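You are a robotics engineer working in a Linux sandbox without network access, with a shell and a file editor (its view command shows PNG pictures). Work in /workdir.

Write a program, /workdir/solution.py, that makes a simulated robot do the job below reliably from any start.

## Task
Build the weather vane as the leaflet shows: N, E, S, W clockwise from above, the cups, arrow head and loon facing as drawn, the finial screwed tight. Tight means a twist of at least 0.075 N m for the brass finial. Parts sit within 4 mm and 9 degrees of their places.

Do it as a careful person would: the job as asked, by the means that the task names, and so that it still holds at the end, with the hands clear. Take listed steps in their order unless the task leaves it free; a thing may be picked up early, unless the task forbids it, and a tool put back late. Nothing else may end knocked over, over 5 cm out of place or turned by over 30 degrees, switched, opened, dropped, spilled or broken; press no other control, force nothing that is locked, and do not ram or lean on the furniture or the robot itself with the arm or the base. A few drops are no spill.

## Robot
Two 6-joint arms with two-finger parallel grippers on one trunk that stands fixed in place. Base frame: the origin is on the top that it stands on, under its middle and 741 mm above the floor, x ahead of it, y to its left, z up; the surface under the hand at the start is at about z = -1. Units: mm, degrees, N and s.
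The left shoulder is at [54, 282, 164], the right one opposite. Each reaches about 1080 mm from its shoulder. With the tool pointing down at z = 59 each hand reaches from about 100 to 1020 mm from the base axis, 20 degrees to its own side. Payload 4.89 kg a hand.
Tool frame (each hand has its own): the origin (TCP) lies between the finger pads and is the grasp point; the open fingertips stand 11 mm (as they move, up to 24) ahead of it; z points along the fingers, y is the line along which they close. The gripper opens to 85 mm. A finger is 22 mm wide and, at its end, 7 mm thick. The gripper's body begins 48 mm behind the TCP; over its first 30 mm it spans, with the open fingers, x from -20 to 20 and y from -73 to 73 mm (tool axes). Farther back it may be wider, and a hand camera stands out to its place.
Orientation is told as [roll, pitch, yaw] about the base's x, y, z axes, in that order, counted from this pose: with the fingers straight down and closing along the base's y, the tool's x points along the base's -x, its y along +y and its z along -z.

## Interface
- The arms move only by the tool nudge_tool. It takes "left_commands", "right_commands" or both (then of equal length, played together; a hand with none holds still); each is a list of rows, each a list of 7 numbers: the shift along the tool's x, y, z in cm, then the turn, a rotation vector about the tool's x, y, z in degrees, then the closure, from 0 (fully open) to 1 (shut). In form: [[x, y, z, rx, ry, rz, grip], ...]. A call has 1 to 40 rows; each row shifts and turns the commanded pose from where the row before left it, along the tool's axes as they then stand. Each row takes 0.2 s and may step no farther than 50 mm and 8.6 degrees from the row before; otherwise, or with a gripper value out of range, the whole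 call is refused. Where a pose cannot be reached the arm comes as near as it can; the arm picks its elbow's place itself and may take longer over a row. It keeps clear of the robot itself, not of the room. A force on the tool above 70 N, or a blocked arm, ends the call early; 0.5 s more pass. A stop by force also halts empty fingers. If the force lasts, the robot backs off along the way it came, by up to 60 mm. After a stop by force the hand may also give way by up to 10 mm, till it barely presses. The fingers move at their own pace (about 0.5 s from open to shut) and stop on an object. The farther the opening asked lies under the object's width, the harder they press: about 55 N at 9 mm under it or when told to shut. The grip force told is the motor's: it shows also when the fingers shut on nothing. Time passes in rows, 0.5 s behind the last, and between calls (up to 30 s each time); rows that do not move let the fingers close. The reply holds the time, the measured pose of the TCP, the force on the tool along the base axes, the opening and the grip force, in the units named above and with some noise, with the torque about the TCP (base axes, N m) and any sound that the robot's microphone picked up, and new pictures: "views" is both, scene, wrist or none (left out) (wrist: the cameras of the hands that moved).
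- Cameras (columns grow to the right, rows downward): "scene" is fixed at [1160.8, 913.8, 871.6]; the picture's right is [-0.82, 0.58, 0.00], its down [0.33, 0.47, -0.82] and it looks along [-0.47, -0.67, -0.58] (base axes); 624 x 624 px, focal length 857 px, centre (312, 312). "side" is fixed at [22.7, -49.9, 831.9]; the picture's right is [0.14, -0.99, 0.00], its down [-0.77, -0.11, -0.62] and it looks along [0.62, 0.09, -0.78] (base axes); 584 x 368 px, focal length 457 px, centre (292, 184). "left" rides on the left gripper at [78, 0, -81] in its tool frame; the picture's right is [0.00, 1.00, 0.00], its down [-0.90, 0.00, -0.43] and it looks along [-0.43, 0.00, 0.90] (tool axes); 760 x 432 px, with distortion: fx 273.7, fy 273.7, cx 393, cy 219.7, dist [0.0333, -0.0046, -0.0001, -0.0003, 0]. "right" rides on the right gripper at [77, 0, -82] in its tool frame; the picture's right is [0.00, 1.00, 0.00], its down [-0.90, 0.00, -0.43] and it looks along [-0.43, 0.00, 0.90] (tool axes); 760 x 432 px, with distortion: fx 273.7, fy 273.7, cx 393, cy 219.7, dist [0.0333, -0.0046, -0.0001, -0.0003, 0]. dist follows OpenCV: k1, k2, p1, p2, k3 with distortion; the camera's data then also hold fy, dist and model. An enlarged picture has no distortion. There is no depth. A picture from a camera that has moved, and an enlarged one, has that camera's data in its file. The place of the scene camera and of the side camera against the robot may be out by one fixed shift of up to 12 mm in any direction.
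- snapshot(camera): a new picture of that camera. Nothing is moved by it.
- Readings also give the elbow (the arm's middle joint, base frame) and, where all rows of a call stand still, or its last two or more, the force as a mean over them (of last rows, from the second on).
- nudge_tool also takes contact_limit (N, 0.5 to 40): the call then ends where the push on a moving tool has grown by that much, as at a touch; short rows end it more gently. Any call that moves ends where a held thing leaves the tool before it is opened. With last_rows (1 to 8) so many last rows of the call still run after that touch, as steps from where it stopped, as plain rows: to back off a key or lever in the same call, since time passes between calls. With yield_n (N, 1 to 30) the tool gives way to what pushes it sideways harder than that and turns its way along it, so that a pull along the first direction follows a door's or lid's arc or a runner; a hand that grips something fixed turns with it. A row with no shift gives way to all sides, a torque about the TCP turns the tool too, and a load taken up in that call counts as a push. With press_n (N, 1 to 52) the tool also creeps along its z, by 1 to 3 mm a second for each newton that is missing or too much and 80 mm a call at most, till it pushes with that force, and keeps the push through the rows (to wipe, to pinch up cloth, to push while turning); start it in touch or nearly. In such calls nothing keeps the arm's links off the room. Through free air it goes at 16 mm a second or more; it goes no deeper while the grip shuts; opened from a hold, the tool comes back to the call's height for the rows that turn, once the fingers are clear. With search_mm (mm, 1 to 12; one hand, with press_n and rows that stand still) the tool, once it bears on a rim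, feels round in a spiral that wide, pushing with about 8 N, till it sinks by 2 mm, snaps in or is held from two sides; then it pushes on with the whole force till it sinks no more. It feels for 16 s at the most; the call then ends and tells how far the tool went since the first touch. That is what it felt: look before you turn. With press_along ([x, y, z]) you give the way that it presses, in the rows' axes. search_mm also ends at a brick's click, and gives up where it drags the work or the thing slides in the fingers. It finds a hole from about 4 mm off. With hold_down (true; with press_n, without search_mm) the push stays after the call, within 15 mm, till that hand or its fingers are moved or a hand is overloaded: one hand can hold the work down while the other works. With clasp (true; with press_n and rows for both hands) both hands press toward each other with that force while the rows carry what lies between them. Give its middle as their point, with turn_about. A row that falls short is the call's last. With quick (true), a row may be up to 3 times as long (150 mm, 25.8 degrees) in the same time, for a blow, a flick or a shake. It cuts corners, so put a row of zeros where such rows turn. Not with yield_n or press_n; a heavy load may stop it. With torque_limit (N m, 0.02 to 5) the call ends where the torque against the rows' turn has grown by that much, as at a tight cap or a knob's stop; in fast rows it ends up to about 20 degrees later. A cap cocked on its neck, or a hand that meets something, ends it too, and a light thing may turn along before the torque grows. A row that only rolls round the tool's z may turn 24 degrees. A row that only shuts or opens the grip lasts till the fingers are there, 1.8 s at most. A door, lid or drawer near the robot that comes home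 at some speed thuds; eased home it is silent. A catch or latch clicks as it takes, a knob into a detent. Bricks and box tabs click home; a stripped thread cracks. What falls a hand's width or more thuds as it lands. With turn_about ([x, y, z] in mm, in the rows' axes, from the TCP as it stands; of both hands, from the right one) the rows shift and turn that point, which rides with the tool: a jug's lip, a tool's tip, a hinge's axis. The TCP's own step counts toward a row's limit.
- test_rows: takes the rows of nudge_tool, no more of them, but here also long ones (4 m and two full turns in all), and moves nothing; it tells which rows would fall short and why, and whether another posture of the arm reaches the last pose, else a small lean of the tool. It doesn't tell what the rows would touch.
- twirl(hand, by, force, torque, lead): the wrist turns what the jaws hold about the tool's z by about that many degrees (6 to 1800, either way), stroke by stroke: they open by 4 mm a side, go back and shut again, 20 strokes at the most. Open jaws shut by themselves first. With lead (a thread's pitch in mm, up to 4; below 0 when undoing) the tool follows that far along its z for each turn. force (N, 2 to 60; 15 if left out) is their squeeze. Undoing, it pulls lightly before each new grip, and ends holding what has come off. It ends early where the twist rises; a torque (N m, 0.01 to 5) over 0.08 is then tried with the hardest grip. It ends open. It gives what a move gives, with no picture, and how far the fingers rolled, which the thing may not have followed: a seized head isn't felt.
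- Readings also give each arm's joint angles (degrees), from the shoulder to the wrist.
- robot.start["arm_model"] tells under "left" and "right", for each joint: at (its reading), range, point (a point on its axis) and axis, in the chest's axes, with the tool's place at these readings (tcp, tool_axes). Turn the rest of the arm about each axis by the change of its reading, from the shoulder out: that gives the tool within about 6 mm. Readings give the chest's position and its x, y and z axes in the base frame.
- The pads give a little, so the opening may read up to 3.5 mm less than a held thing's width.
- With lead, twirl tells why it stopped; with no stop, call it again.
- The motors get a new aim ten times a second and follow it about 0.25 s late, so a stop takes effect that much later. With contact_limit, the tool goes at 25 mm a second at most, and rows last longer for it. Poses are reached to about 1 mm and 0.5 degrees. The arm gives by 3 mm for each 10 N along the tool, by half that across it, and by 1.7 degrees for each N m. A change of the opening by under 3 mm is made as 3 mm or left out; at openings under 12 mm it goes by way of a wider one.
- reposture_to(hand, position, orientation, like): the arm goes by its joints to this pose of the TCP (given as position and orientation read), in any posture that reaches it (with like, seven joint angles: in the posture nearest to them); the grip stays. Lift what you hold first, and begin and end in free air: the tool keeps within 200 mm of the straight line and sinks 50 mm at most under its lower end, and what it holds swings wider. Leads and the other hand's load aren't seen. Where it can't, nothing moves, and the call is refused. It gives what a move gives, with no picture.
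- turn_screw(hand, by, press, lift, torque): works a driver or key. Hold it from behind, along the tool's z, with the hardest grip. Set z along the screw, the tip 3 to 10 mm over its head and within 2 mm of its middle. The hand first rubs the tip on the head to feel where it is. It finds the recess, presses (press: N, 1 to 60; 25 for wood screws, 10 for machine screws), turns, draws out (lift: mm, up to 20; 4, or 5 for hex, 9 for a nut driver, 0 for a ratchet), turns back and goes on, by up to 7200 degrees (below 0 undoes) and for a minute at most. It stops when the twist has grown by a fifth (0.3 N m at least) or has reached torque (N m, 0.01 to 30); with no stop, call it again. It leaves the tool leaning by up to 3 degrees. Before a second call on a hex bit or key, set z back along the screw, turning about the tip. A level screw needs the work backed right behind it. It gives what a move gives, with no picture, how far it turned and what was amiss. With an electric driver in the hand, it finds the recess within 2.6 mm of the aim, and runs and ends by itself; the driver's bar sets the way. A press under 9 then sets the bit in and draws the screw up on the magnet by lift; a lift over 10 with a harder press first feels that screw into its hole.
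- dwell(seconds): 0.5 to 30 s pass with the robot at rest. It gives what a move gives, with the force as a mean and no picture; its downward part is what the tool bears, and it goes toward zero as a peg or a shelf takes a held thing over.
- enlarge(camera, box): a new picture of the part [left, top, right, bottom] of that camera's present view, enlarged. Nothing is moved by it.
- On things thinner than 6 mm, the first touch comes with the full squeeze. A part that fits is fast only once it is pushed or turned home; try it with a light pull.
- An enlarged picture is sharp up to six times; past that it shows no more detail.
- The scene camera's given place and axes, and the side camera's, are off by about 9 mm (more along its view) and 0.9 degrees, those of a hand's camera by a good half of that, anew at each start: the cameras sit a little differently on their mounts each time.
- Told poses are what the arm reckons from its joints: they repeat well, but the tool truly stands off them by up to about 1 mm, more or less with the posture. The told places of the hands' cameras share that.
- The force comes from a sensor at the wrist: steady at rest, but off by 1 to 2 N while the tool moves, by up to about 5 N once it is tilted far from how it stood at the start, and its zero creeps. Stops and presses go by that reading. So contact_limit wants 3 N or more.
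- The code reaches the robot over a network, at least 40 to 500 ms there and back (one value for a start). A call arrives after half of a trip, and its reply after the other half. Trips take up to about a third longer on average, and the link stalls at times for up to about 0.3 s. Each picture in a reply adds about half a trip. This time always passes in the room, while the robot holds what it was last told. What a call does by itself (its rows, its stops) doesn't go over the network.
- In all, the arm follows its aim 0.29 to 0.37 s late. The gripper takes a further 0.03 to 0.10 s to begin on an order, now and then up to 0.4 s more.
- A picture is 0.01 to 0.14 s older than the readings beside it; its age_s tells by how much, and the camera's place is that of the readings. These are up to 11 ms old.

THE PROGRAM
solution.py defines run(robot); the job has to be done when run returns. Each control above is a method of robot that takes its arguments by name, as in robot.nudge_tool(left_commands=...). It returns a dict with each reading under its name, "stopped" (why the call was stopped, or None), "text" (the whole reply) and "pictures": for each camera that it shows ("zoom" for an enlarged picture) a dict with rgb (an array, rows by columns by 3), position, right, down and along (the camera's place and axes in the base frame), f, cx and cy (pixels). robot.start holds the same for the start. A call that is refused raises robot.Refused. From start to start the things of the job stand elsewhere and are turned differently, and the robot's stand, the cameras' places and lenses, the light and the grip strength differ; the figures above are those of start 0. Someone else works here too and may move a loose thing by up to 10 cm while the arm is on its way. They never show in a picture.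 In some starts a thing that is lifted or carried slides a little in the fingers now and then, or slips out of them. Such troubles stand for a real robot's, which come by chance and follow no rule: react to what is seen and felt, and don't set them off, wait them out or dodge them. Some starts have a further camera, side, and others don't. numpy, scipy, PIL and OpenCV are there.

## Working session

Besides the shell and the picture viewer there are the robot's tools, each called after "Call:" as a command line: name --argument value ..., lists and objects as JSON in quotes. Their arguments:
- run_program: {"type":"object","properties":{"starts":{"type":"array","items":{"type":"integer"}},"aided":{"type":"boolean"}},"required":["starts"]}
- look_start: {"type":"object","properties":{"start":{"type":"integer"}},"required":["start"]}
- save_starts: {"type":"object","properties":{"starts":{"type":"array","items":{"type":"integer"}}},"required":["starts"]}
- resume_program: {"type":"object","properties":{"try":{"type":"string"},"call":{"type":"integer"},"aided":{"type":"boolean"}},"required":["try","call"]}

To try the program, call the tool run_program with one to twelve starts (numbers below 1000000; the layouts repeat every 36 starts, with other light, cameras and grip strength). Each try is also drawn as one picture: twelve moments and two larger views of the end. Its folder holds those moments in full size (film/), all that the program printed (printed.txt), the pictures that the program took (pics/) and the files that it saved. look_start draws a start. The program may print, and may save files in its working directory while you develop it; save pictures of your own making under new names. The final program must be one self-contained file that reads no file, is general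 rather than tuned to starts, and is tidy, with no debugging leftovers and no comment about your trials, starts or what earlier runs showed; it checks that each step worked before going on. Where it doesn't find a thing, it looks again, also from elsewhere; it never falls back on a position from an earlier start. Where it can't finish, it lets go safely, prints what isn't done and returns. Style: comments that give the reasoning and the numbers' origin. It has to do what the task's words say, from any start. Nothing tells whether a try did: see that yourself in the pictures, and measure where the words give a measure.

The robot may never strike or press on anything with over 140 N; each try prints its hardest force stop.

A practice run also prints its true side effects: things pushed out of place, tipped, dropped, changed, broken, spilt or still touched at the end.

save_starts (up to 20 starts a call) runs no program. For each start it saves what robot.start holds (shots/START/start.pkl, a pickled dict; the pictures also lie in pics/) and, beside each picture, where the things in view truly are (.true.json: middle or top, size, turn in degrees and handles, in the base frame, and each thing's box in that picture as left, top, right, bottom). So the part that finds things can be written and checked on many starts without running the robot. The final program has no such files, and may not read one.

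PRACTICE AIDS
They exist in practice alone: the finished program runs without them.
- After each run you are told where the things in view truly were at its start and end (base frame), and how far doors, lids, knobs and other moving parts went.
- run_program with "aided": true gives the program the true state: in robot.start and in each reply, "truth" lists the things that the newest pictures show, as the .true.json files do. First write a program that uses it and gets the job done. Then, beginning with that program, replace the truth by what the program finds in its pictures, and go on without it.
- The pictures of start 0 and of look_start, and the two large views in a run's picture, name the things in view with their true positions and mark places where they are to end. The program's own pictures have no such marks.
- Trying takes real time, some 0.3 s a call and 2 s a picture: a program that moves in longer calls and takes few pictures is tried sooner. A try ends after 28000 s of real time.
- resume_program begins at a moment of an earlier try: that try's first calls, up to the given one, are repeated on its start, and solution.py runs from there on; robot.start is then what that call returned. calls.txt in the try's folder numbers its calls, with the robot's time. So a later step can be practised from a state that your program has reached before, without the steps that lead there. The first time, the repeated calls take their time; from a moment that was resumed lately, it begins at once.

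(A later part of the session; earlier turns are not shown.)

Call:
run_program --starts '[237,240,243,235,247,248,249,250,251,252,253,254]'

```text
start 237: the program ran to its end; ended at 2247 s after 1125 calls; force stops 0; side effects: none; picture: runs/034_start237/film.png
truly, at the start (base frame, mm): weather vane foot middle [482.0, -44.0, 119.0], turned 79.0 degrees; copper rain skirt middle [568.0, -344.0, 17.0], turned 79.0 degrees; large copper ball middle [585.0, -260.0, 25.0], turned 79.0 degrees; compass cross middle [407.0, -224.0, 14.0], turned 124.0 degrees; mast sleeve middle [502.0, -311.0, 31.0], turned 79.0 degrees; cup rotor middle [483.0, 162.0, 17.0], turned 79.0 degrees; small copper ball middle [586.0, 131.0, 19.0], turned 79.0 degrees; brass thrust ring middle [603.0, 216.0, 18.0], turned 79.0 degrees; vane bar middle [633.0, -74.0, 17.0], turned 79.0 degrees; north letter middle [409.0, -405.0, 34.0], turned 79.0 degrees; east letter middle [560.0, -436.0, 34.0], turned 79.0 degrees; south letter middle [485.0, -420.0, 34.0], turned 79.0 degrees; west letter middle [334.0, -390.0, 34.0], turned 79.0 degrees; wind cup middle [483.0, 338.0, 34.0], turned 79.0 degrees; wind cup middle [554.0, 323.0, 34.0], turned 79.0 degrees; wind cup middle [624.0, 309.0, 34.0], turned 79.0 degrees
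truly, at the end (base frame, mm): weather vane foot middle [482.0, -44.0, 119.0], turned 78.0 degrees; copper rain skirt middle [481.0, -44.0, 38.0], turned 70.0 degrees; large copper ball middle [481.0, -44.0, 65.0], turned 86.0 degrees; compass cross middle [482.0, -44.0, 90.0], turned 78.0 degrees; mast sleeve middle [481.0, -44.0, 121.0], turned 85.0 degrees; cup rotor middle [494.0, -47.0, 155.0], turned 78.0 degrees; small copper ball middle [481.0, -44.0, 178.0], turned 176.0 degrees; brass thrust ring middle [482.0, -44.0, 194.0], turned 20.0 degrees; vane bar middle [482.0, -44.0, 209.0], turned -102.0 degrees; north letter middle [407.0, -28.0, 110.0], turned 169.0 degrees; east letter middle [498.0, 31.0, 110.0], turned 78.0 degrees; south letter middle [557.0, -60.0, 110.0], turned -12.0 degrees; west letter middle [466.0, -119.0, 110.0], turned -102.0 degrees; wind cup middle [537.0, -58.0, 171.0], turned -12.0 degrees; wind cup middle [466.0, 11.0, 171.0], turned 108.0 degrees; wind cup middle [441.0, -85.0, 171.0], turned -134.0 degrees
Trying again, since the left arm was stopped: stopped in row 8 (left hand): the held thing left the tool; the commanded pose is now the measured one.
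The finial is tight, at 0.15 N m.
The weather vane is built.

start 240: the program ran to its end; ended at 1543 s after 897 calls; force stops 0; side effects: none; picture: runs/034_start240/film.png
truly, at the start (base frame, mm): weather vane foot middle [517.0, 116.0, 116.0], turned 97.0 degrees; copper rain skirt middle [695.0, -145.0, 13.0], turned 97.0 degrees; large copper ball middle [685.0, -58.0, 22.0], turned 97.0 degrees; compass cross middle [502.0, -81.0, 10.0], turned 142.0 degrees; mast sleeve middle [621.0, -134.0, 27.0], turned 97.0 degrees; cup rotor middle [453.0, 313.0, 14.0], turned 97.0 degrees; small copper ball middle [561.0, 317.0, 16.0], turned 97.0 degrees; brass thrust ring middle [551.0, 403.0, 15.0], turned 97.0 degrees; vane bar middle [671.0, 135.0, 14.0], turned 97.0 degrees; north letter middle [562.0, -254.0, 30.0], turned 97.0 degrees; east letter middle [716.0, -235.0, 30.0], turned 97.0 degrees; south letter middle [639.0, -244.0, 30.0], turned 97.0 degrees; west letter middle [485.0, -263.0, 30.0], turned 97.0 degrees; wind cup middle [397.0, 482.0, 30.0], turned 97.0 degrees; wind cup middle [469.0, 491.0, 30.0], turned 97.0 degrees; wind cup middle [541.0, 499.0, 30.0], turned 97.0 degrees
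truly, at the end (base frame, mm): weather vane foot middle [517.0, 116.0, 116.0], turned 97.0 degrees; copper rain skirt middle [517.0, 116.0, 34.0], turned 61.0 degrees; large copper ball middle [517.0, 117.0, 62.0], turned 128.0 degrees; compass cross middle [517.0, 116.0, 87.0], turned 97.0 degrees; mast sleeve middle [517.0, 116.0, 118.0], turned 99.0 degrees; cup rotor middle [530.0, 118.0, 153.0], turned 97.0 degrees; small copper ball middle [517.0, 116.0, 176.0], turned 72.0 degrees; brass thrust ring middle [516.0, 116.0, 193.0], turned 106.0 degrees; vane bar middle [517.0, 116.0, 207.0], turned -83.0 degrees; north letter middle [440.0, 108.0, 107.0], turned -172.0 degrees; east letter middle [508.0, 194.0, 107.0], turned 97.0 degrees; south letter middle [594.0, 125.0, 107.0], turned 7.0 degrees; west letter middle [526.0, 40.0, 107.0], turned -83.0 degrees; wind cup middle [493.0, 64.0, 170.0], turned -112.0 degrees; wind cup middle [484.0, 164.0, 169.0], turned 127.0 degrees; wind cup middle [575.0, 121.0, 170.0], turned 8.0 degrees
Trying again, since the rotor is no longer where it was.
The finial is tight, at 0.17 N m.
The weather vane is built.

start 243: the program ran to its end; ended at 1579 s after 913 calls; force stops 0; side effects: none; picture: runs/034_start243/film.png
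truly, at the start (base frame, mm): weather vane foot middle [504.0, -10.0, 111.0], turned 83.0 degrees; copper rain skirt middle [610.0, -298.0, 12.0], turned 83.0 degrees; large copper ball middle [620.0, -214.0, 20.0], turned 83.0 degrees; compass cross middle [444.0, -192.0, 9.0], turned 128.0 degrees; mast sleeve middle [543.0, -270.0, 26.0], turned 83.0 degrees; cup rotor middle [490.0, 190.0, 13.0], turned 83.0 degrees; small copper ball middle [592.0, 167.0, 15.0], turned 83.0 degrees; brass thrust ring middle [603.0, 251.0, 14.0], turned 83.0 degrees; vane bar middle [653.0, -29.0, 13.0], turned 83.0 degrees; north letter middle [459.0, -369.0, 29.0], turned 83.0 degrees; east letter middle [608.0, -387.0, 29.0], turned 83.0 degrees; south letter middle [534.0, -378.0, 29.0], turned 83.0 degrees; west letter middle [385.0, -359.0, 29.0], turned 83.0 degrees; wind cup middle [477.0, 361.0, 29.0], turned 83.0 degrees; wind cup middle [547.0, 353.0, 29.0], turned 83.0 degrees; wind cup middle [617.0, 344.0, 29.0], turned 83.0 degrees
truly, at the end (base frame, mm): weather vane foot middle [504.0, -10.0, 111.0], turned 83.0 degrees; copper rain skirt middle [504.0, -10.0, 32.0], turned 79.0 degrees; large copper ball middle [504.0, -9.0, 60.0], turned 93.0 degrees; compass cross middle [504.0, -10.0, 84.0], turned 83.0 degrees; mast sleeve middle [504.0, -9.0, 114.0], turned 91.0 degrees; cup rotor middle [517.0, -11.0, 148.0], turned 83.0 degrees; small copper ball middle [504.0, -10.0, 170.0], turned 49.0 degrees; brass thrust ring middle [504.0, -10.0, 186.0], turned 94.0 degrees; vane bar middle [504.0, -10.0, 200.0], turned -96.0 degrees; north letter middle [430.0, 0.0, 103.0], turned 172.0 degrees; east letter middle [514.0, 65.0, 103.0], turned 83.0 degrees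; south letter middle [579.0, -19.0, 103.0], turned -7.0 degrees; west letter middle [495.0, -84.0, 103.0], turned -98.0 degrees; wind cup middle [560.0, -18.0, 164.0], turned -7.0 degrees; wind cup middle [469.0, -53.0, 164.0], turned -127.0 degrees; wind cup middle [485.0, 44.0, 164.0], turned 113.0 degrees
Trying again, since the left arm was stopped: stopped in row 13 (left hand): the held thing left the tool; the commanded pose is now the measured one.
The finial is tight, at 0.14 N m.
The weather vane is built.

start 235: the program ran to its end; ended at 1672 s after 892 calls; force stops 0; side effects: none; picture: runs/034_start235/film.png
truly, at the start (base frame, mm): weather vane foot middle [489.0, 94.0, 116.0], turned 97.0 degrees; copper rain skirt middle [662.0, -163.0, 15.0], turned 97.0 degrees; large copper ball middle [652.0, -79.0, 24.0], turned 97.0 degrees; compass cross middle [473.0, -99.0, 13.0], turned 142.0 degrees; mast sleeve middle [589.0, -153.0, 30.0], turned 97.0 degrees; cup rotor middle [427.0, 287.0, 16.0], turned 97.0 degrees; small copper ball middle [533.0, 290.0, 18.0], turned 97.0 degrees; brass thrust ring middle [524.0, 374.0, 17.0], turned 97.0 degrees; vane bar middle [640.0, 111.0, 16.0], turned 97.0 degrees; north letter middle [531.0, -269.0, 32.0], turned 97.0 degrees; east letter middle [682.0, -252.0, 32.0], turned 97.0 degrees; south letter middle [606.0, -260.0, 32.0], turned 97.0 degrees; west letter middle [455.0, -278.0, 32.0], turned 97.0 degrees; wind cup middle [374.0, 453.0, 33.0], turned 97.0 degrees; wind cup middle [444.0, 461.0, 33.0], turned 97.0 degrees; wind cup middle [515.0, 469.0, 33.0], turned 97.0 degrees
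truly, at the end (base frame, mm): weather vane foot middle [489.0, 94.0, 116.0], turned 96.0 degrees; copper rain skirt middle [489.0, 93.0, 36.0], turned 75.0 degrees; large copper ball middle [489.0, 93.0, 64.0], turned 118.0 degrees; compass cross middle [489.0, 94.0, 88.0], turned 96.0 degrees; mast sleeve middle [489.0, 94.0, 119.0], turned 111.0 degrees; cup rotor middle [502.0, 95.0, 153.0], turned 97.0 degrees; small copper ball middle [489.0, 93.0, 176.0], turned 111.0 degrees; brass thrust ring middle [490.0, 94.0, 192.0], turned 70.0 degrees; vane bar middle [489.0, 94.0, 206.0], turned -83.0 degrees; north letter middle [414.0, 85.0, 108.0], turned -174.0 degrees; east letter middle [481.0, 169.0, 108.0], turned 96.0 degrees; south letter middle [565.0, 102.0, 108.0], turned 6.0 degrees; west letter middle [498.0, 19.0, 108.0], turned -84.0 degrees; wind cup middle [457.0, 141.0, 169.0], turned 127.0 degrees; wind cup middle [546.0, 99.0, 169.0], turned 7.0 degrees; wind cup middle [465.0, 42.0, 169.0], turned -113.0 degrees
Trying again, since the rotor caught 86 mm over its place.
Trying again, since the left arm was stopped: stopped in row 8 (left hand): the held thing left the tool; the commanded pose is now the measured one.
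The finial is tight, at 0.15 N m.
The weather vane is built.

start 247: the program ran to its end; ended at 1554 s after 848 calls; force stops 0; side effects: none; picture: runs/034_start247/film.png
truly, at the start (base frame, mm): weather vane foot middle [510.0, 46.0, 118.0], turned 100.0 degrees; copper rain skirt middle [703.0, -205.0, 14.0], turned 100.0 degrees; large copper ball middle [687.0, -119.0, 23.0], turned 100.0 degrees; compass cross middle [506.0, -152.0, 11.0], turned 145.0 degrees; mast sleeve middle [628.0, -199.0, 29.0], turned 100.0 degrees; cup rotor middle [434.0, 240.0, 15.0], turned 100.0 degrees; small copper ball middle [542.0, 249.0, 17.0], turned 100.0 degrees; brass thrust ring middle [527.0, 335.0, 16.0], turned 100.0 degrees; vane bar middle [663.0, 74.0, 15.0], turned 100.0 degrees; north letter middle [576.0, -321.0, 32.0], turned 100.0 degrees; east letter middle [729.0, -294.0, 32.0], turned 100.0 degrees; south letter middle [652.0, -308.0, 32.0], turned 100.0 degrees; west letter middle [500.0, -335.0, 32.0], turned 100.0 degrees; wind cup middle [369.0, 405.0, 32.0], turned 100.0 degrees; wind cup middle [440.0, 418.0, 32.0], turned 100.0 degrees; wind cup middle [512.0, 431.0, 32.0], turned 100.0 degrees
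truly, at the end (base frame, mm): weather vane foot middle [510.0, 46.0, 117.0], turned 100.0 degrees; copper rain skirt middle [509.0, 46.0, 36.0], turned 61.0 degrees; large copper ball middle [510.0, 46.0, 64.0], turned 119.0 degrees; compass cross middle [510.0, 46.0, 89.0], turned 99.0 degrees; mast sleeve middle [510.0, 46.0, 120.0], turned 70.0 degrees; cup rotor middle [523.0, 48.0, 155.0], turned 101.0 degrees; small copper ball middle [510.0, 46.0, 178.0], turned 81.0 degrees; brass thrust ring middle [510.0, 46.0, 195.0], turned 89.0 degrees; vane bar middle [510.0, 46.0, 209.0], turned -80.0 degrees; north letter middle [434.0, 33.0, 109.0], turned -171.0 degrees; east letter middle [497.0, 123.0, 109.0], turned 99.0 degrees; south letter middle [586.0, 59.0, 109.0], turned 9.0 degrees; west letter middle [522.0, -30.0, 109.0], turned -81.0 degrees; wind cup middle [489.0, -9.0, 171.0], turned -107.0 degrees; wind cup middle [473.0, 91.0, 171.0], turned 132.0 degrees; wind cup middle [568.0, 55.0, 171.0], turned 12.0 degrees
The finial is tight, at 0.18 N m.
The weather vane is built.

start 248: the program ran to its end; ended at 1524 s after 848 calls; force stops 0; side effects: none; picture: runs/034_start248/film.png
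truly, at the start (base frame, mm): weather vane foot middle [505.0, 27.0, 113.0], turned 86.0 degrees; copper rain skirt middle [626.0, -249.0, 15.0], turned 86.0 degrees; large copper ball middle [632.0, -166.0, 23.0], turned 86.0 degrees; compass cross middle [456.0, -155.0, 12.0], turned 131.0 degrees; mast sleeve middle [558.0, -226.0, 29.0], turned 86.0 degrees; cup rotor middle [479.0, 223.0, 16.0], turned 86.0 degrees; small copper ball middle [581.0, 208.0, 18.0], turned 86.0 degrees; brass thrust ring middle [586.0, 291.0, 17.0], turned 86.0 degrees; vane bar middle [653.0, 18.0, 16.0], turned 86.0 degrees; north letter middle [482.0, -328.0, 32.0], turned 86.0 degrees; east letter middle [630.0, -337.0, 32.0], turned 86.0 degrees; south letter middle [556.0, -333.0, 32.0], turned 86.0 degrees; west letter middle [409.0, -323.0, 32.0], turned 86.0 degrees; wind cup middle [456.0, 392.0, 32.0], turned 86.0 degrees; wind cup middle [525.0, 387.0, 32.0], turned 86.0 degrees; wind cup middle [595.0, 383.0, 32.0], turned 86.0 degrees
truly, at the end (base frame, mm): weather vane foot middle [505.0, 27.0, 113.0], turned 86.0 degrees; copper rain skirt middle [505.0, 27.0, 35.0], turned 65.0 degrees; large copper ball middle [505.0, 27.0, 62.0], turned 105.0 degrees; compass cross middle [505.0, 27.0, 86.0], turned 87.0 degrees; mast sleeve middle [504.0, 27.0, 116.0], turned 92.0 degrees; cup rotor middle [517.0, 26.0, 149.0], turned 87.0 degrees; small copper ball middle [505.0, 26.0, 171.0], turned 84.0 degrees; brass thrust ring middle [505.0, 26.0, 187.0], turned 54.0 degrees; vane bar middle [505.0, 27.0, 201.0], turned -92.0 degrees; north letter middle [431.0, 31.0, 105.0], turned 178.0 degrees; east letter middle [509.0, 101.0, 105.0], turned 88.0 degrees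; south letter middle [579.0, 22.0, 105.0], turned -3.0 degrees; west letter middle [501.0, -47.0, 105.0], turned -93.0 degrees; wind cup middle [481.0, 77.0, 165.0], turned 117.0 degrees; wind cup middle [473.0, -18.0, 165.0], turned -123.0 degrees; wind cup middle [560.0, 22.0, 165.0], turned -2.0 degrees
Trying again, since the fingers missed the rotor.
The finial is tight, at 0.17 N m.
The weather vane is built.

start 249: the program ran to its end; ended at 1567 s after 883 calls; force stops 0; side effects: none; picture: runs/034_start249/film.png
truly, at the start (base frame, mm): weather vane foot middle [511.0, -1.0, 114.0], turned 97.0 degrees; copper rain skirt middle [686.0, -258.0, 13.0], turned 97.0 degrees; large copper ball middle [675.0, -173.0, 21.0], turned 97.0 degrees; compass cross middle [496.0, -195.0, 10.0], turned 142.0 degrees; mast sleeve middle [612.0, -248.0, 27.0], turned 97.0 degrees; cup rotor middle [448.0, 192.0, 14.0], turned 97.0 degrees; small copper ball middle [555.0, 195.0, 16.0], turned 97.0 degrees; brass thrust ring middle [544.0, 280.0, 15.0], turned 97.0 degrees; vane bar middle [662.0, 17.0, 14.0], turned 97.0 degrees; north letter middle [555.0, -365.0, 30.0], turned 97.0 degrees; east letter middle [706.0, -347.0, 30.0], turned 97.0 degrees; south letter middle [630.0, -356.0, 30.0], turned 97.0 degrees; west letter middle [479.0, -374.0, 30.0], turned 97.0 degrees; wind cup middle [394.0, 358.0, 30.0], turned 97.0 degrees; wind cup middle [464.0, 367.0, 30.0], turned 97.0 degrees; wind cup middle [535.0, 375.0, 30.0], turned 97.0 degrees
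truly, at the end (base frame, mm): weather vane foot middle [511.0, -1.0, 114.0], turned 97.0 degrees; copper rain skirt middle [510.0, 0.0, 34.0], turned 72.0 degrees; large copper ball middle [511.0, -1.0, 61.0], turned 120.0 degrees; compass cross middle [511.0, 0.0, 86.0], turned 97.0 degrees; mast sleeve middle [511.0, -1.0, 117.0], turned 133.0 degrees; cup rotor middle [523.0, 1.0, 151.0], turned 97.0 degrees; small copper ball middle [511.0, 0.0, 174.0], turned 81.0 degrees; brass thrust ring middle [511.0, -1.0, 190.0], turned 38.0 degrees; vane bar middle [511.0, -1.0, 205.0], turned -84.0 degrees; north letter middle [435.0, -9.0, 106.0], turned -172.0 degrees; east letter middle [502.0, 75.0, 106.0], turned 99.0 degrees; south letter middle [586.0, 9.0, 106.0], turned 7.0 degrees; west letter middle [520.0, -76.0, 106.0], turned -84.0 degrees; wind cup middle [568.0, 4.0, 167.0], turned 7.0 degrees; wind cup middle [486.0, -52.0, 167.0], turned -112.0 degrees; wind cup middle [479.0, 47.0, 167.0], turned 127.0 degrees
The finial is tight, at 0.16 N m.
The weather vane is built.

start 250: the program ran to its end; ended at 1810 s after 887 calls; force stops 0; side effects: none; picture: runs/034_start250/film.png
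truly, at the start (base frame, mm): weather vane foot middle [485.0, 26.0, 110.0], turned 89.0 degrees; copper rain skirt middle [620.0, -246.0, 11.0], turned 89.0 degrees; large copper ball middle [621.0, -162.0, 20.0], turned 89.0 degrees; compass cross middle [445.0, -159.0, 8.0], turned 134.0 degrees; mast sleeve middle [550.0, -226.0, 25.0], turned 89.0 degrees; cup rotor middle [450.0, 221.0, 12.0], turned 89.0 degrees; small copper ball middle [553.0, 210.0, 14.0], turned 89.0 degrees; brass thrust ring middle [554.0, 293.0, 13.0], turned 89.0 degrees; vane bar middle [633.0, 23.0, 12.0], turned 89.0 degrees; north letter middle [479.0, -331.0, 28.0], turned 89.0 degrees; east letter middle [628.0, -334.0, 28.0], turned 89.0 degrees; south letter middle [553.0, -333.0, 28.0], turned 89.0 degrees; west letter middle [405.0, -330.0, 28.0], turned 89.0 degrees; wind cup middle [419.0, 388.0, 28.0], turned 89.0 degrees; wind cup middle [489.0, 387.0, 28.0], turned 89.0 degrees; wind cup middle [558.0, 386.0, 28.0], turned 89.0 degrees
truly, at the end (base frame, mm): weather vane foot middle [485.0, 25.0, 110.0], turned 89.0 degrees; copper rain skirt middle [485.0, 26.0, 32.0], turned 67.0 degrees; large copper ball middle [486.0, 25.0, 58.0], turned 99.0 degrees; compass cross middle [485.0, 25.0, 82.0], turned 89.0 degrees; mast sleeve middle [485.0, 25.0, 112.0], turned 94.0 degrees; cup rotor middle [498.0, 25.0, 145.0], turned 89.0 degrees; small copper ball middle [485.0, 25.0, 167.0], turned 102.0 degrees; brass thrust ring middle [485.0, 26.0, 183.0], turned 54.0 degrees; vane bar middle [485.0, 25.0, 197.0], turned -91.0 degrees; north letter middle [411.0, 27.0, 102.0], turned 179.0 degrees; east letter middle [486.0, 99.0, 102.0], turned 89.0 degrees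; south letter middle [560.0, 24.0, 102.0], turned -1.0 degrees; west letter middle [484.0, -49.0, 102.0], turned 89.0 degrees; wind cup middle [541.0, 23.0, 161.0], turned -1.0 degrees; wind cup middle [461.0, 76.0, 161.0], turned 119.0 degrees; wind cup middle [455.0, -21.0, 161.0], turned -121.0 degrees
Trying again, since the skirt caught 62 mm over its place.
The finial is tight, at 0.15 N m.
The weather vane is built.

start 251: the program ran to its end; ended at 1800 s after 921 calls; force stops 0; side effects: none; picture: runs/034_start251/film.png
truly, at the start (base frame, mm): weather vane foot middle [495.0, 15.0, 109.0], turned 98.0 degrees; copper rain skirt middle [670.0, -233.0, 10.0], turned 98.0 degrees; large copper ball middle [659.0, -150.0, 19.0], turned 98.0 degrees; compass cross middle [484.0, -175.0, 7.0], turned 143.0 degrees; mast sleeve middle [599.0, -224.0, 24.0], turned 98.0 degrees; cup rotor middle [430.0, 202.0, 11.0], turned 98.0 degrees; small copper ball middle [534.0, 208.0, 13.0], turned 98.0 degrees; brass thrust ring middle [522.0, 290.0, 12.0], turned 98.0 degrees; vane bar middle [642.0, 35.0, 11.0], turned 98.0 degrees; north letter middle [545.0, -340.0, 27.0], turned 98.0 degrees; east letter middle [692.0, -319.0, 27.0], turned 98.0 degrees; south letter middle [618.0, -329.0, 27.0], turned 98.0 degrees; west letter middle [471.0, -350.0, 27.0], turned 98.0 degrees; wind cup middle [373.0, 363.0, 27.0], turned 98.0 degrees; wind cup middle [442.0, 373.0, 27.0], turned 98.0 degrees; wind cup middle [511.0, 383.0, 27.0], turned 98.0 degrees
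truly, at the end (base frame, mm): weather vane foot middle [495.0, 15.0, 109.0], turned 98.0 degrees; copper rain skirt middle [495.0, 16.0, 31.0], turned 59.0 degrees; large copper ball middle [494.0, 15.0, 58.0], turned 122.0 degrees; compass cross middle [495.0, 15.0, 82.0], turned 98.0 degrees; mast sleeve middle [494.0, 15.0, 111.0], turned 127.0 degrees; cup rotor middle [506.0, 17.0, 145.0], turned 98.0 degrees; small copper ball middle [495.0, 15.0, 167.0], turned 60.0 degrees; brass thrust ring middle [495.0, 15.0, 183.0], turned 93.0 degrees; vane bar middle [495.0, 15.0, 197.0], turned -82.0 degrees; north letter middle [421.0, 5.0, 101.0], turned -173.0 degrees; east letter middle [485.0, 88.0, 101.0], turned 98.0 degrees; south letter middle [568.0, 25.0, 101.0], turned 7.0 degrees; west letter middle [505.0, -58.0, 101.0], turned -82.0 degrees; wind cup middle [471.0, -36.0, 161.0], turned -111.0 degrees; wind cup middle [461.0, 60.0, 161.0], turned 129.0 degrees; wind cup middle [550.0, 21.0, 161.0], turned 10.0 degrees
Trying again, since the left arm was stopped: stopped in row 8 (left hand): the held thing left the tool; the commanded pose is now the measured one.
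The finial is tight, at 0.16 N m.
The weather vane is built.

start 252: the program ran to its end; ended at 1450 s after 866 calls; force stops 0; side effects: none; picture: runs/034_start252/film.png
truly, at the start (base frame, mm): weather vane foot middle [504.0, 61.0, 118.0], turned 93.0 degrees; copper rain skirt middle [660.0, -204.0, 17.0], turned 93.0 degrees; large copper ball middle [656.0, -119.0, 26.0], turned 93.0 degrees; compass cross middle [477.0, -129.0, 15.0], turned 138.0 degrees; mast sleeve middle [589.0, -189.0, 32.0], turned 93.0 degrees; cup rotor middle [454.0, 257.0, 18.0], turned 93.0 degrees; small copper ball middle [560.0, 254.0, 20.0], turned 93.0 degrees; brass thrust ring middle [555.0, 339.0, 19.0], turned 93.0 degrees; vane bar middle [655.0, 70.0, 18.0], turned 93.0 degrees; north letter middle [524.0, -302.0, 34.0], turned 93.0 degrees; east letter middle [675.0, -293.0, 34.0], turned 93.0 degrees; south letter middle [599.0, -298.0, 34.0], turned 93.0 degrees; west letter middle [448.0, -306.0, 34.0], turned 93.0 degrees; wind cup middle [411.0, 425.0, 34.0], turned 93.0 degrees; wind cup middle [481.0, 429.0, 34.0], turned 93.0 degrees; wind cup middle [552.0, 433.0, 34.0], turned 93.0 degrees
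truly, at the end (base frame, mm): weather vane foot middle [505.0, 62.0, 118.0], turned 93.0 degrees; copper rain skirt middle [506.0, 61.0, 38.0], turned 69.0 degrees; large copper ball middle [506.0, 62.0, 66.0], turned 106.0 degrees; compass cross middle [506.0, 62.0, 90.0], turned 93.0 degrees; mast sleeve middle [506.0, 61.0, 120.0], turned 103.0 degrees; cup rotor middle [518.0, 63.0, 154.0], turned 93.0 degrees; small copper ball middle [505.0, 62.0, 177.0], turned 67.0 degrees; brass thrust ring middle [506.0, 62.0, 193.0], turned 70.0 degrees; vane bar middle [506.0, 61.0, 207.0], turned -87.0 degrees; north letter middle [430.0, 58.0, 110.0], turned -177.0 degrees; east letter middle [502.0, 137.0, 110.0], turned 93.0 degrees; south letter middle [581.0, 65.0, 110.0], turned 3.0 degrees; west letter middle [510.0, -14.0, 110.0], turned -87.0 degrees; wind cup middle [477.0, 110.0, 170.0], turned 123.0 degrees; wind cup middle [479.0, 12.0, 170.0], turned -117.0 degrees; wind cup middle [563.0, 63.0, 170.0], turned 3.0 degrees
The finial is tight, at 0.16 N m.
The weather vane is built.

start 253: the program ran to its end; ended at 1481 s after 877 calls; force stops 0; side effects: none; picture: runs/034_start253/film.png
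truly, at the start (base frame, mm): weather vane foot middle [498.0, 122.0, 117.0], turned 98.0 degrees; copper rain skirt middle [687.0, -142.0, 11.0], turned 98.0 degrees; large copper ball middle [674.0, -54.0, 20.0], turned 98.0 degrees; compass cross middle [487.0, -80.0, 8.0], turned 143.0 degrees; mast sleeve middle [610.0, -133.0, 26.0], turned 98.0 degrees; cup rotor middle [427.0, 323.0, 12.0], turned 98.0 degrees; small copper ball middle [539.0, 329.0, 14.0], turned 98.0 degrees; brass thrust ring middle [526.0, 417.0, 13.0], turned 98.0 degrees; vane bar middle [656.0, 145.0, 12.0], turned 98.0 degrees; north letter middle [553.0, -257.0, 29.0], turned 98.0 degrees; east letter middle [710.0, -234.0, 29.0], turned 98.0 degrees; south letter middle [631.0, -245.0, 29.0], turned 98.0 degrees; west letter middle [474.0, -268.0, 29.0], turned 98.0 degrees; wind cup middle [367.0, 495.0, 29.0], turned 98.0 degrees; wind cup middle [440.0, 505.0, 29.0], turned 98.0 degrees; wind cup middle [514.0, 516.0, 29.0], turned 98.0 degrees
truly, at the end (base frame, mm): weather vane foot middle [499.0, 122.0, 117.0], turned 98.0 degrees; copper rain skirt middle [500.0, 121.0, 33.0], turned 76.0 degrees; large copper ball middle [499.0, 122.0, 62.0], turned 106.0 degrees; compass cross middle [499.0, 122.0, 88.0], turned 98.0 degrees; mast sleeve middle [499.0, 122.0, 119.0], turned 98.0 degrees; cup rotor middle [513.0, 124.0, 155.0], turned 97.0 degrees; small copper ball middle [499.0, 122.0, 179.0], turned 74.0 degrees; brass thrust ring middle [499.0, 122.0, 196.0], turned 48.0 degrees; vane bar middle [499.0, 122.0, 211.0], turned 98.0 degrees; north letter middle [421.0, 110.0, 108.0], turned -172.0 degrees; east letter middle [487.0, 200.0, 108.0], turned 98.0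 degrees; south letter middle [578.0, 133.0, 108.0], turned 8.0 degrees; west letter middle [511.0, 43.0, 108.0], turned -82.0 degrees; wind cup middle [559.0, 127.0, 172.0], turned 7.0 degrees; wind cup middle [465.0, 171.0, 172.0], turned 127.0 degrees; wind cup middle [473.0, 68.0, 172.0], turned -113.0 degrees
The finial is tight, at 0.19 N m.
The weather vane is built.

start 254: the program ran to its end; ended at 1566 s after 823 calls; force stops 0; side effects: none; picture: runs/034_start254/film.png
truly, at the start (base frame, mm): weather vane foot middle [445.0, -131.0, 120.0], turned 76.0 degrees; copper rain skirt middle [517.0, -442.0, 16.0], turned 76.0 degrees; large copper ball middle [539.0, -356.0, 25.0], turned 76.0 degrees; compass cross middle [359.0, -311.0, 13.0], turned 121.0 degrees; mast sleeve middle [451.0, -405.0, 31.0], turned 76.0 degrees; cup rotor middle [456.0, 79.0, 17.0], turned 76.0 degrees; small copper ball middle [559.0, 42.0, 19.0], turned 76.0 degrees; brass thrust ring middle [581.0, 128.0, 18.0], turned 76.0 degrees; vane bar middle [597.0, -169.0, 17.0], turned 76.0 degrees; north letter middle [352.0, -496.0, 34.0], turned 76.0 degrees; east letter middle [504.0, -534.0, 34.0], turned 76.0 degrees; south letter middle [428.0, -515.0, 34.0], turned 76.0 degrees; west letter middle [276.0, -477.0, 34.0], turned 76.0 degrees; wind cup middle [465.0, 258.0, 34.0], turned 76.0 degrees; wind cup middle [536.0, 240.0, 34.0], turned 76.0 degrees; wind cup middle [607.0, 222.0, 34.0], turned 76.0 degrees
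truly, at the end (base frame, mm): weather vane foot middle [444.0, -131.0, 120.0], turned 76.0 degrees; copper rain skirt middle [444.0, -131.0, 38.0], turned 87.0 degrees; large copper ball middle [445.0, -131.0, 66.0], turned 101.0 degrees; compass cross middle [444.0, -131.0, 91.0], turned 76.0 degrees; mast sleeve middle [445.0, -131.0, 123.0], turned 94.0 degrees; cup rotor middle [457.0, -134.0, 158.0], turned 75.0 degrees; small copper ball middle [445.0, -130.0, 181.0], turned 56.0 degrees; brass thrust ring middle [445.0, -131.0, 198.0], turned 47.0 degrees; vane bar middle [444.0, -131.0, 213.0], turned -104.0 degrees; north letter middle [369.0, -111.0, 112.0], turned 166.0 degrees; east letter middle [464.0, -55.0, 112.0], turned 76.0 degrees; south letter middle [520.0, -150.0, 112.0], turned -14.0 degrees; west letter middle [425.0, -207.0, 112.0], turned -104.0 degrees; wind cup middle [431.0, -74.0, 175.0], turned 105.0 degrees; wind cup middle [500.0, -148.0, 175.0], turned -15.0 degrees; wind cup middle [402.0, -170.0, 175.0], turned -135.0 degrees
The finial is tight, at 0.20 N m.
The weather vane is built.
```

```bash
cd /workdir && cp -r src src_v8 && for s in 237 240 243; do echo "--- $s"; sed -n '/^plan N/,/^plan sleeve/p' runs/034_start$s/log.txt | grep "plan\|track [cNSEW]\|down -1.5\|!!\|stop" | cut -c1-130; done; for d in runs/034_*; do echo $d $(grep "track cross" $d/log.txt | sed 's/.*|\([-0-9.]*\) \([-0-9.]*\) [-0-9.]*) same.*/\1,\2/' | grep -v track | tr '\n' ' '); done
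```

```text
--- 237
plan N right tilts 0.14 0.44 cam 0.00 width 5.74 pinch [0.0, 0.0, 11.3]
  track cross 0.84 (-0.2 0.4 0.7 |-0.5 -0.0 -0.1) same 0.84 new 0.82 (-0.2 0.1 1.1 |-4.8 0.1 -0.1) #33
  down -1.50 (-0.3 -0.0 -1.0 |-0.2 0.0 0.1) [-0.3, 0.3, 0.5] 5.80
  track cross 0.92 (-0.1 0.0 2.5 |-9.0 1.8 -0.1) same 0.76 new 0.92 (-0.1 0.0 2.5 |-9.0 1.8 -0.1) #36
  track N 0.93 (0.6 -0.0 0.4 |-0.1 -0.9 0.0) #37
plan S right tilts 14.98 6.31 cam 0.26 width 5.74 pinch [0.0, 0.0, 11.3]
  track cross 0.90 (-0.1 -0.5 2.5 |-7.7 1.9 -0.1) same 0.90 new 0.90 (-0.0 -0.3 2.0 |-5.2 2.1 -0.2) #40
  down -1.50 (0.2 -0.8 -1.7 |0.0 0.2 -0.4) [1.0, 0.2, 0.3] 5.80
  track cross 0.90 (-0.2 -0.1 2.0 |-1.3 -0.1 -0.4) same 0.90 new 0.91 (-0.1 0.1 1.2 |-0.1 -0.3 -0.4) #43
  track S 0.94 (-0.8 -0.0 -0.1 |-0.1 0.6 0.0) #44
plan E right tilts 0.22 1.33 cam -0.00 width 5.74 pinch [-0.0, 0.0, 11.3]
  track cross 0.87 (0.1 0.2 1.2 |0.3 -0.2 -0.5) same 0.87 new 0.87 (0.0 0.2 0.8 |0.3 -0.1 -0.5) #47
  down -1.50 (0.7 0.6 -1.5 |0.3 -0.3 -0.1) [-0.3, 0.0, 0.5] 5.80
  track cross 0.94 (0.4 -0.0 1.0 |0.2 0.6 -0.3) same 0.94 new 0.94 (0.0 -0.0 0.4 |0.2 0.6 -0.3) #50
  track E 0.94 (0.5 -0.1 0.1 |-0.3 -0.4 -0.0) #51
plan W right tilts 0.12 0.69 cam 0.00 width 5.74 pinch [-0.0, 0.0, 11.3]
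  track cross 0.91 (0.1 -0.1 0.9 |-0.0 -0.1 -0.3) same 0.91 new 0.91 (0.1 -0.1 0.9 |0.0 -0.2 -0.3) #54
  down -1.50 (-0.3 0.8 -1.1 |0.2 -0.1 -0.1) [-0.5, 0.1, 0.8] 5.80
  track cross 0.89 (0.2 -0.4 0.9 |0.2 -0.6 -0.0) same 0.89 new 0.88 (0.2 -0.4 0.8 |0.3 -0.6 -0.0) #57
  track W 0.89 (0.0 -0.1 0.0 |-0.4 -1.0 -0.0) #58
plan sleeve right tilts 30.00 30.00 cam 0.50 width 21.03 pinch [0.0, 0.0, 11.1]
--- 240
plan N right tilts 0.18 0.16 cam -0.00 width 5.78 pinch [-0.0, 0.0, 11.3]
  track cross 0.88 (0.1 0.5 0.8 |-0.5 0.1 -0.0) same 0.88 new 0.88 (0.1 0.3 0.6 |-0.8 0.1 -0.0) #33
  down -1.50 (-0.2 -1.2 -1.7 |-0.4 0.1 0.1) [0.2, -0.3, 0.9] 5.50
  track cross 0.88 (-0.1 -0.2 2.4 |-9.2 -0.9 -0.1) same 0.72 new 0.88 (-0.1 -0.2 2.4 |-9.2 -0.9 -0.1) #36
  track N 0.88 (0.5 0.2 0.3 |0.2 -0.7 0.0) #37
plan S right tilts 19.84 10.88 cam 0.34 width 5.78 pinch [0.0, 0.0, 11.3]
  track cross 0.87 (0.2 -0.4 2.5 |-8.0 -1.1 0.0) same 0.87 new 0.87 (0.2 -0.3 2.2 |-7.0 -1.3 0.0) #40
  down -1.50 (0.3 -0.4 -1.7 |0.2 0.0 -0.2) [-0.1, -0.2, 0.9] 5.50
  track cross 0.85 (0.3 -0.2 1.8 |-1.0 -0.2 -0.1) same 0.85 new 0.86 (0.2 0.1 0.6 |1.0 -0.0 -0.1) #43
  track S 0.90 (-0.7 -0.2 -0.0 |-0.2 1.3 -0.0) #44
plan E right tilts 0.12 1.08 cam -0.00 width 5.78 pinch [-0.0, 0.0, 11.3]
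  track cross 0.82 (0.2 -0.2 0.9 |-0.1 0.2 0.0) same 0.82 new 0.83 (0.2 -0.2 0.3 |-0.0 0.1 0.0) #47
  down -1.50 (0.4 -0.2 -2.3 |-0.1 0.2 -0.2) [0.4, -0.6, 0.4] 5.50
  track cross 0.87 (0.6 0.2 0.7 |0.1 0.5 -0.3) same 0.87 new 0.87 (0.2 0.2 0.1 |0.1 0.5 -0.3) #50
  track E 0.94 (0.4 -0.1 -0.0 |-0.1 -0.7 0.3) #51
plan W right tilts 0.31 0.50 cam -0.01 width 5.78 pinch [0.0, 0.0, 11.3]
  track cross 0.87 (0.1 -0.1 0.7 |0.4 -0.0 -0.3) same 0.87 new 0.87 (0.1 -0.1 0.4 |0.4 0.0 -0.3) #54
  down -1.50 (-0.2 0.4 -1.4 |0.4 0.1 -0.3) [0.9, -0.5, 1.2] 5.50
  track cross 0.87 (-0.2 -0.4 0.6 |0.2 -0.1 -0.0) same 0.87 new 0.87 (-0.2 -0.3 0.5 |0.2 -0.0 -0.0) #57
  track W 0.89 (0.3 0.2 0.1 |0.3 -0.4 -0.0) #58
plan sleeve right tilts 35.00 35.00 cam 0.57 width 21.21 pinch [0.0, 0.0, 11.09]
--- 243
plan N right tilts 0.43 0.23 cam 0.00 width 5.60 pinch [0.0, 0.0, 11.3]
  track cross 0.85 (0.2 0.1 0.8 |-5.0 -0.0 -0.3) same 0.85 new 0.85 (0.2 0.0 0.6 |-5.0 -0.0 -0.3) #33
  down -1.50 (0.6 0.2 -0.8 |-0.1 -0.1 0.3) [-0.6, -0.4, 0.1] 5.50
  track cross 0.93 (-0.4 0.3 1.7 |-6.5 1.0 -0.2) same 0.93 new 0.93 (-0.4 0.2 1.6 |-6.5 1.0 -0.2) #36
  track N 0.92 (0.3 -0.1 0.3 |-0.1 -0.3 -0.1) #37
plan S right tilts 4.82 1.80 cam -0.08 width 5.60 pinch [-0.0, 0.0, 11.3]
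  track cross 0.89 (-0.0 -0.3 1.8 |-5.3 1.3 -0.2) same 0.89 new 0.89 (-0.0 -0.4 1.9 |-5.4 1.3 -0.2) #40
  down -1.50 (0.1 -0.2 -1.1 |0.1 0.1 0.2) [-0.1, -0.5, 0.2] 5.50
  track cross 0.89 (0.2 -0.3 0.3 |-0.1 -0.1 0.0) same 0.79 new 0.89 (0.2 -0.3 0.3 |-0.1 -0.1 0.0) #43
  track S 0.94 (0.2 -0.1 0.2 |-0.1 0.1 -0.0) #44
plan E right tilts 0.47 0.16 cam 0.01 width 5.60 pinch [0.0, 0.0, 11.3]
  track cross 0.83 (0.5 0.1 0.5 |0.0 -0.0 -0.1) same 0.83 new 0.84 (0.6 0.1 0.8 |0.3 -0.0 -0.2) #47
  down -1.50 (-0.2 -0.4 -1.6 |-0.1 -0.0 0.1) [-0.4, -0.4, 0.5] 5.50
  track cross 0.88 (-0.1 -0.2 0.6 |0.1 0.1 -0.5) same 0.88 new 0.88 (-0.3 -0.2 0.3 |0.1 0.2 -0.5) #50
  track E 0.91 (0.3 -0.1 0.0 |-0.0 -0.3 0.3) #51
plan W right tilts 1.61 0.11 cam 0.00 width 5.60 pinch [-0.0, 0.0, 11.3]
  track cross 0.87 (-0.5 -0.1 0.3 |-0.1 -0.5 -0.6) same 0.87 new 0.87 (-0.6 -0.2 0.5 |-0.3 -0.5 -0.7) #54
  free 0.57 0.80 (-0.1 -0.0 23.6 |-0.2 0.1 0.4) !! slid #57
  down -1.50 (-0.5 -0.3 -1.6 |-0.2 -0.2 0.3) [0.0, -0.1, 0.9] 5.50
  track cross 0.86 (-0.2 0.0 0.4 |-0.2 -0.4 -0.8) same 0.86 new 0.86 (-0.0 0.0 0.2 |-0.2 -0.4 -0.8) #58
  track W 0.94 (0.6 -0.0 0.1 |-0.2 -0.6 0.0) #59
plan sleeve right tilts 30.00 30.00 cam 0.50 width 20.54 pinch [0.0, 0.0, 11.12]
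runs/034_start235 -0.2,0.0 -13.7,0.0 -12.9,0.2 1.4,0.3 0.2,0.1 0.1,1.5 0.0,1.6 -0.2,0.0 0.2,-0.3 0.3,-0.3 0.4,-0.3 0.1,0.0
runs/034_start237 -0.5,-0.0 -9.0,1.8 -7.7,1.9 -1.3,-0.1 0.3,-0.2 0.2,0.6 -0.0,-0.1 0.2,-0.6 -0.4,-0.4 -0.2,-0.3 -0.2,-0.3 -0.2,-0.2 0.2,-0.4 0.7,-0.4 0.8,-0.5 0.4,0.1
runs/034_start240 -0.5,0.1 -9.2,-0.9 -8.0,-1.1 -1.0,-0.2 -0.1,0.2 0.1,0.5 0.4,-0.0 0.2,-0.1 0.6,-0.4 0.7,-0.3 0.7,-0.3 0.9,0.0
runs/034_start243 -5.0,-0.0 -6.5,1.0 -5.3,1.3 -0.1,-0.1 0.0,-0.0 0.1,0.1 -0.1,-0.5 -0.2,-0.4 -0.1,-0.1 -0.1,-0.1 -0.1,-0.1 -0.1,0.1 0.1,-0.1 0.2,-0.3 0.2,-0.3 -0.2,0.3
runs/034_start247 -0.4,-0.0 -5.3,0.1 -4.5,0.3 -0.2,0.0 -0.2,-0.1 -0.1,0.1 -0.1,-0.3 -0.1,-0.0 0.0,-0.4 0.3,-0.5 0.4,-0.5 -0.1,0.1
runs/034_start248 -0.6,0.0 -0.1,0.1 0.8,0.1 -0.2,-0.1 -0.1,0.1 -0.2,0.3 -0.1,-0.1 0.1,-0.1 0.4,-0.2 0.4,-0.3 0.4,-0.3 0.0,-0.1
runs/034_start249 -4.1,0.1 -1.6,0.0 0.6,-0.2 0.2,-0.0 0.3,0.3 0.1,0.0 -0.1,-0.2 0.0,-0.1 1.0,0.5 0.3,0.5 0.2,0.5 0.2,0.0
runs/034_start250 -0.3,-0.0 -0.4,-0.1 0.5,0.1 0.2,0.1 -0.2,0.3 1.6,9.3 1.1,8.4 -0.2,0.1 0.1,0.1 0.2,0.1 0.2,0.1 0.2,0.1
runs/034_start251 -0.0,-0.1 0.2,0.1 0.3,0.1 -0.3,0.2 -0.1,0.2 -0.0,0.1 -0.1,-0.3 0.2,0.2 0.0,0.2 0.1,0.2 0.1,0.1 0.1,0.1 0.4,-0.2 0.4,-0.3 0.4,-0.2 -0.1,-0.1
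runs/034_start252 -0.8,-0.1 -10.3,1.7 -9.5,1.6 -3.7,0.3 -0.8,-0.2 -0.1,-0.5 -0.4,-0.4 0.1,0.3 2.1,-0.3 1.0,-0.3 0.6,-0.3 0.1,-0.1
runs/034_start253 -0.4,0.0 -2.8,0.5 -2.6,0.8 -0.0,0.1 -0.0,0.2 -0.3,0.5 0.1,-0.4 0.3,0.2 0.8,-0.3 1.0,-0.2 1.4,-0.2 0.0,0.0
runs/034_start254 -0.2,0.0 -8.3,-0.3 -7.4,-0.4 -0.6,0.1 0.1,0.4 0.2,0.4 0.1,0.2 0.1,-0.1 0.5,0.0 0.4,0.0 0.5,-0.0 -0.0,0.2
```

```bash
cd /workdir && for s in 235 248 250; do echo "--- $s"; grep -B12 -A14 -m1 "^!! the [rfs]" runs/034_start$s/log.txt | cut -c1-150; done; ls runs/034_start250 runs/034_start250/film | grep -v "^v[0-9]\|^state" | head -40
```

```text
--- 235
plan rotor left tilts 30.00 30.02 cam 0.50 width 22.66 pinch [0.0, 0.0, 17.52]
  close 0.94 (0.7 0.1 -0.0 |0.0 0.0 -0.1) #67
  shut 22.80 22.66 (-0.4 -0.0 -0.1 |0.3 -0.0 -0.0) [1.3, 0.3, -1.1]
  track foot 0.95 (-0.4 -0.2 -0.0 |-0.0 0.0 -0.0) #68
  held 0.93 (-0.0 -0.2 0.5 |0.1 0.0 0.0) 22.80 #69
  side 0.57 0.86 #70
  free 0.90 0.90 (-0.7 -0.1 1.5 |0.2 0.0 0.1)
  free 0.90 0.90 (-0.6 -0.1 1.3 |0.5 0.5 0.4)
   stop: touch
  down 78.01 (0.8 -0.2 86.0 |-0.0 -0.0 -0.1) [1.6, -0.2, -1.1] 22.80
   stop: touch
  down 78.01 (0.8 -0.2 86.0 |-0.0 -0.0 0.0) [1.7, -0.3, -0.8] 22.40
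!! the rotor caught 86 mm over its place
== call 376 t 731.90 cpu 155.65 wall 1394.80
  track foot 0.96 (-0.3 0.0 -0.0 |-0.0 0.0 -0.0) #71
  held 0.49 (-0.3 -0.3 -0.1 |-0.0 -0.0 1.4) 22.40 #72
  side 0.57 0.35 #73
  free 0.42 0.90 (-3.5 0.0 1.7 |-3.1 0.1 3.7) !! slid #74
  free 0.90 0.91 (-3.1 0.3 0.8 |-1.7 1.7 4.7)
  down 78.01 (-0.1 -0.0 78.2 |0.1 -0.1 -0.2) [1.5, 0.2, -1.9] 22.40
  down 5 (-0.4 0.0 5.5 |0.1 -0.0 -0.2) [1.2, 0.5, -2.1] 22.40
  down -1.50 (-0.5 -0.1 -1.0 |0.2 -0.1 -0.3) [1.4, 0.3, 0.6] 22.40
  track rotor 0.96 (-0.4 0.0 0.3 |0.1 -0.5 -0.3) #75
== call 393 t 760.80 cpu 158.44 wall 1456.13
plan cup left tilts 0.00 0.49 cam -0.00 width 16.05 pinch [-0.0, 0.0, 11.28]
  close 0.95 (1.0 -1.2 -0.0 |0.0 -0.0 0.0) #76
  shut 15.60 16.05 (0.1 0.2 -0.2 |-0.1 -0.1 0.3) [-0.3, 0.0, 0.5]
--- 248
  free 0.94 0.94 (0.5 0.4 -0.4 |0.2 -0.4 0.1)
  down 122.29 (-0.0 -0.1 121.2 |0.2 -0.1 0.0) [-0.7, 0.5, 0.1] 18.90
  down 5 (-0.0 0.9 5.1 |0.2 -0.1 0.1) [-0.3, 0.6, -0.6] 18.90
  down -1.50 (-0.2 1.0 0.4 |0.2 0.0 0.1) [-1.5, -0.5, 4.6] 18.90
  track sleeve 0.93 (0.4 -0.2 0.1 |-1.1 -0.3 0.0) #63
== call 319 t 604.30 cpu 144.46 wall 1230.59
room left -49.60 90.61
card 2.70 [0.6, -0.1, -3.9]
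leaflet 0.99 (306.4 -50.8 -0.1 |-0.0 -0.0 90.5) #64
plan rotor left tilts 30.00 29.99 cam 0.50 width 22.15 pinch [0.0, 0.0, 17.55]
  close 0.96 (-0.3 0.4 0.1 |0.0 -0.0 -0.1) #65
  shut 13.50 22.15 (-0.5 0.0 0.4 |-0.1 -0.2 -0.1) [-0.4, -0.3, 0.5]
!! the fingers missed the rotor
== call 348 t 661.00 cpu 148.83 wall 1281.62
  seek [[256.0, -8.0] [262.0, 46.0] [209.0, 76.0] [311.0, 74.0]] #66
  identify rotor [0.89] (257.7 49.1 -0.2 |0.2 -0.0 -90.6) #67
  identify rotor [0.89] (257.7 49.1 -0.2 |0.2 -0.0 -90.6) #68
plan rotor left tilts 29.97 29.99 cam 0.50 width 22.15 pinch [0.0, 0.0, 17.55]
  close 0.95 (-0.1 -0.4 0.0 |0.0 -0.0 -0.0) #69
  shut 21.90 22.15 (0.5 0.8 0.2 |-0.0 -0.2 0.1) [-0.4, -0.9, 1.1]
  track foot 0.96 (-0.6 0.2 0.0 |-0.0 0.0 -0.0) #70
  held 0.96 (0.8 0.7 -0.0 |0.0 0.1 -0.0) 21.90 #71
  side 0.58 0.91 #72
  free 0.93 0.94 (0.5 0.8 0.4 |0.4 0.1 0.2)
  free 0.93 0.94 (0.7 0.8 0.2 |0.9 0.6 0.6)
  down 76.14 (-0.2 -0.7 77.5 |-0.1 -0.1 0.2) [0.0, -0.8, 0.0] 21.90
  down 5 (-0.3 -0.0 4.6 |-0.1 -0.1 0.2) [0.2, -0.8, 0.7] 21.90
--- 250
  close 0.97 (1.0 0.7 0.1 |-0.0 0.0 0.0) #16
  shut 26.00 27.77 (1.4 -0.5 -0.8 |-0.1 -0.2 0.1) [-3.0, 1.3, 4.4]
  track foot 0.87 (0.0 -0.1 -0.0 |-0.0 -0.0 0.7) #17
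  held 0.95 (0.8 -0.4 0.4 |0.0 -0.1 -0.0) 26.00 #18
  side 0.63 0.97 #19
  free 0.96 0.96 (0.7 -0.4 0.5 |0.1 -0.1 0.4)
  free 0.96 0.97 (0.7 -0.4 0.5 |-0.0 -0.3 0.5)
  down 189.28 (-0.5 -0.0 190.0 |0.5 0.2 -0.0) [-1.7, 0.6, 0.9] 26.00
   stop: touch
  down 5 (0.3 -0.8 62.8 |0.5 0.4 -0.1) [-4.7, 0.2, 0.9] 25.50
   stop: touch
  down 5 (0.3 -0.0 61.7 |0.3 0.3 -0.1) [-3.0, 0.5, 0.5] 25.50
!! the skirt caught 62 mm over its place
== call 130 t 326.60 cpu 101.87 wall 768.44
  track foot 0.86 (0.0 -0.2 0.0 |-0.0 -0.0 -0.8) #20
  held 0.96 (-0.2 0.1 -0.6 |0.0 -0.1 0.2) 25.50 #21
  side 0.63 0.96 #22
  free 0.96 0.96 (-0.3 0.1 -0.4 |0.1 -0.1 0.8)
  free 0.96 0.96 (-0.3 0.1 -0.4 |0.0 -0.2 0.9)
  down 189.28 (-0.6 0.2 189.8 |-0.1 0.2 0.1) [-2.7, 0.7, 1.0] 25.50
  down 5 (-0.1 0.2 5.8 |-0.1 0.2 0.1) [-2.2, 0.3, -0.4] 25.50
   stop: touch
  down -1.50 (0.2 0.1 0.7 |-0.0 -0.1 0.1) [-2.7, 1.3, 1.6] 25.50
  track skirt 0.96 (0.3 0.1 0.4 |-0.1 0.1 -0.0) #23
== call 152 t 375.40 cpu 104.64 wall 845.32
plan large ball right tilts 55.00 55.00 cam 0.82 width 44.42 pinch [0.0, 0.0, 8.76]
  close 0.95 (0.1 1.3 0.1 |-0.0 0.0 0.0) #24
runs/034_start250:
calls.txt
film
film.png
log.txt
pics
printed.txt
solution.py
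survey.pkl

runs/034_start250/film:
00_0s.png
01_44s.png
02_95s.png
03_193s.png
04_297s.png
05_457s.png
06_628s.png
07_960s.png
08_1124s.png
09_1316s.png
10_1619s.png
11_1810s.png
```

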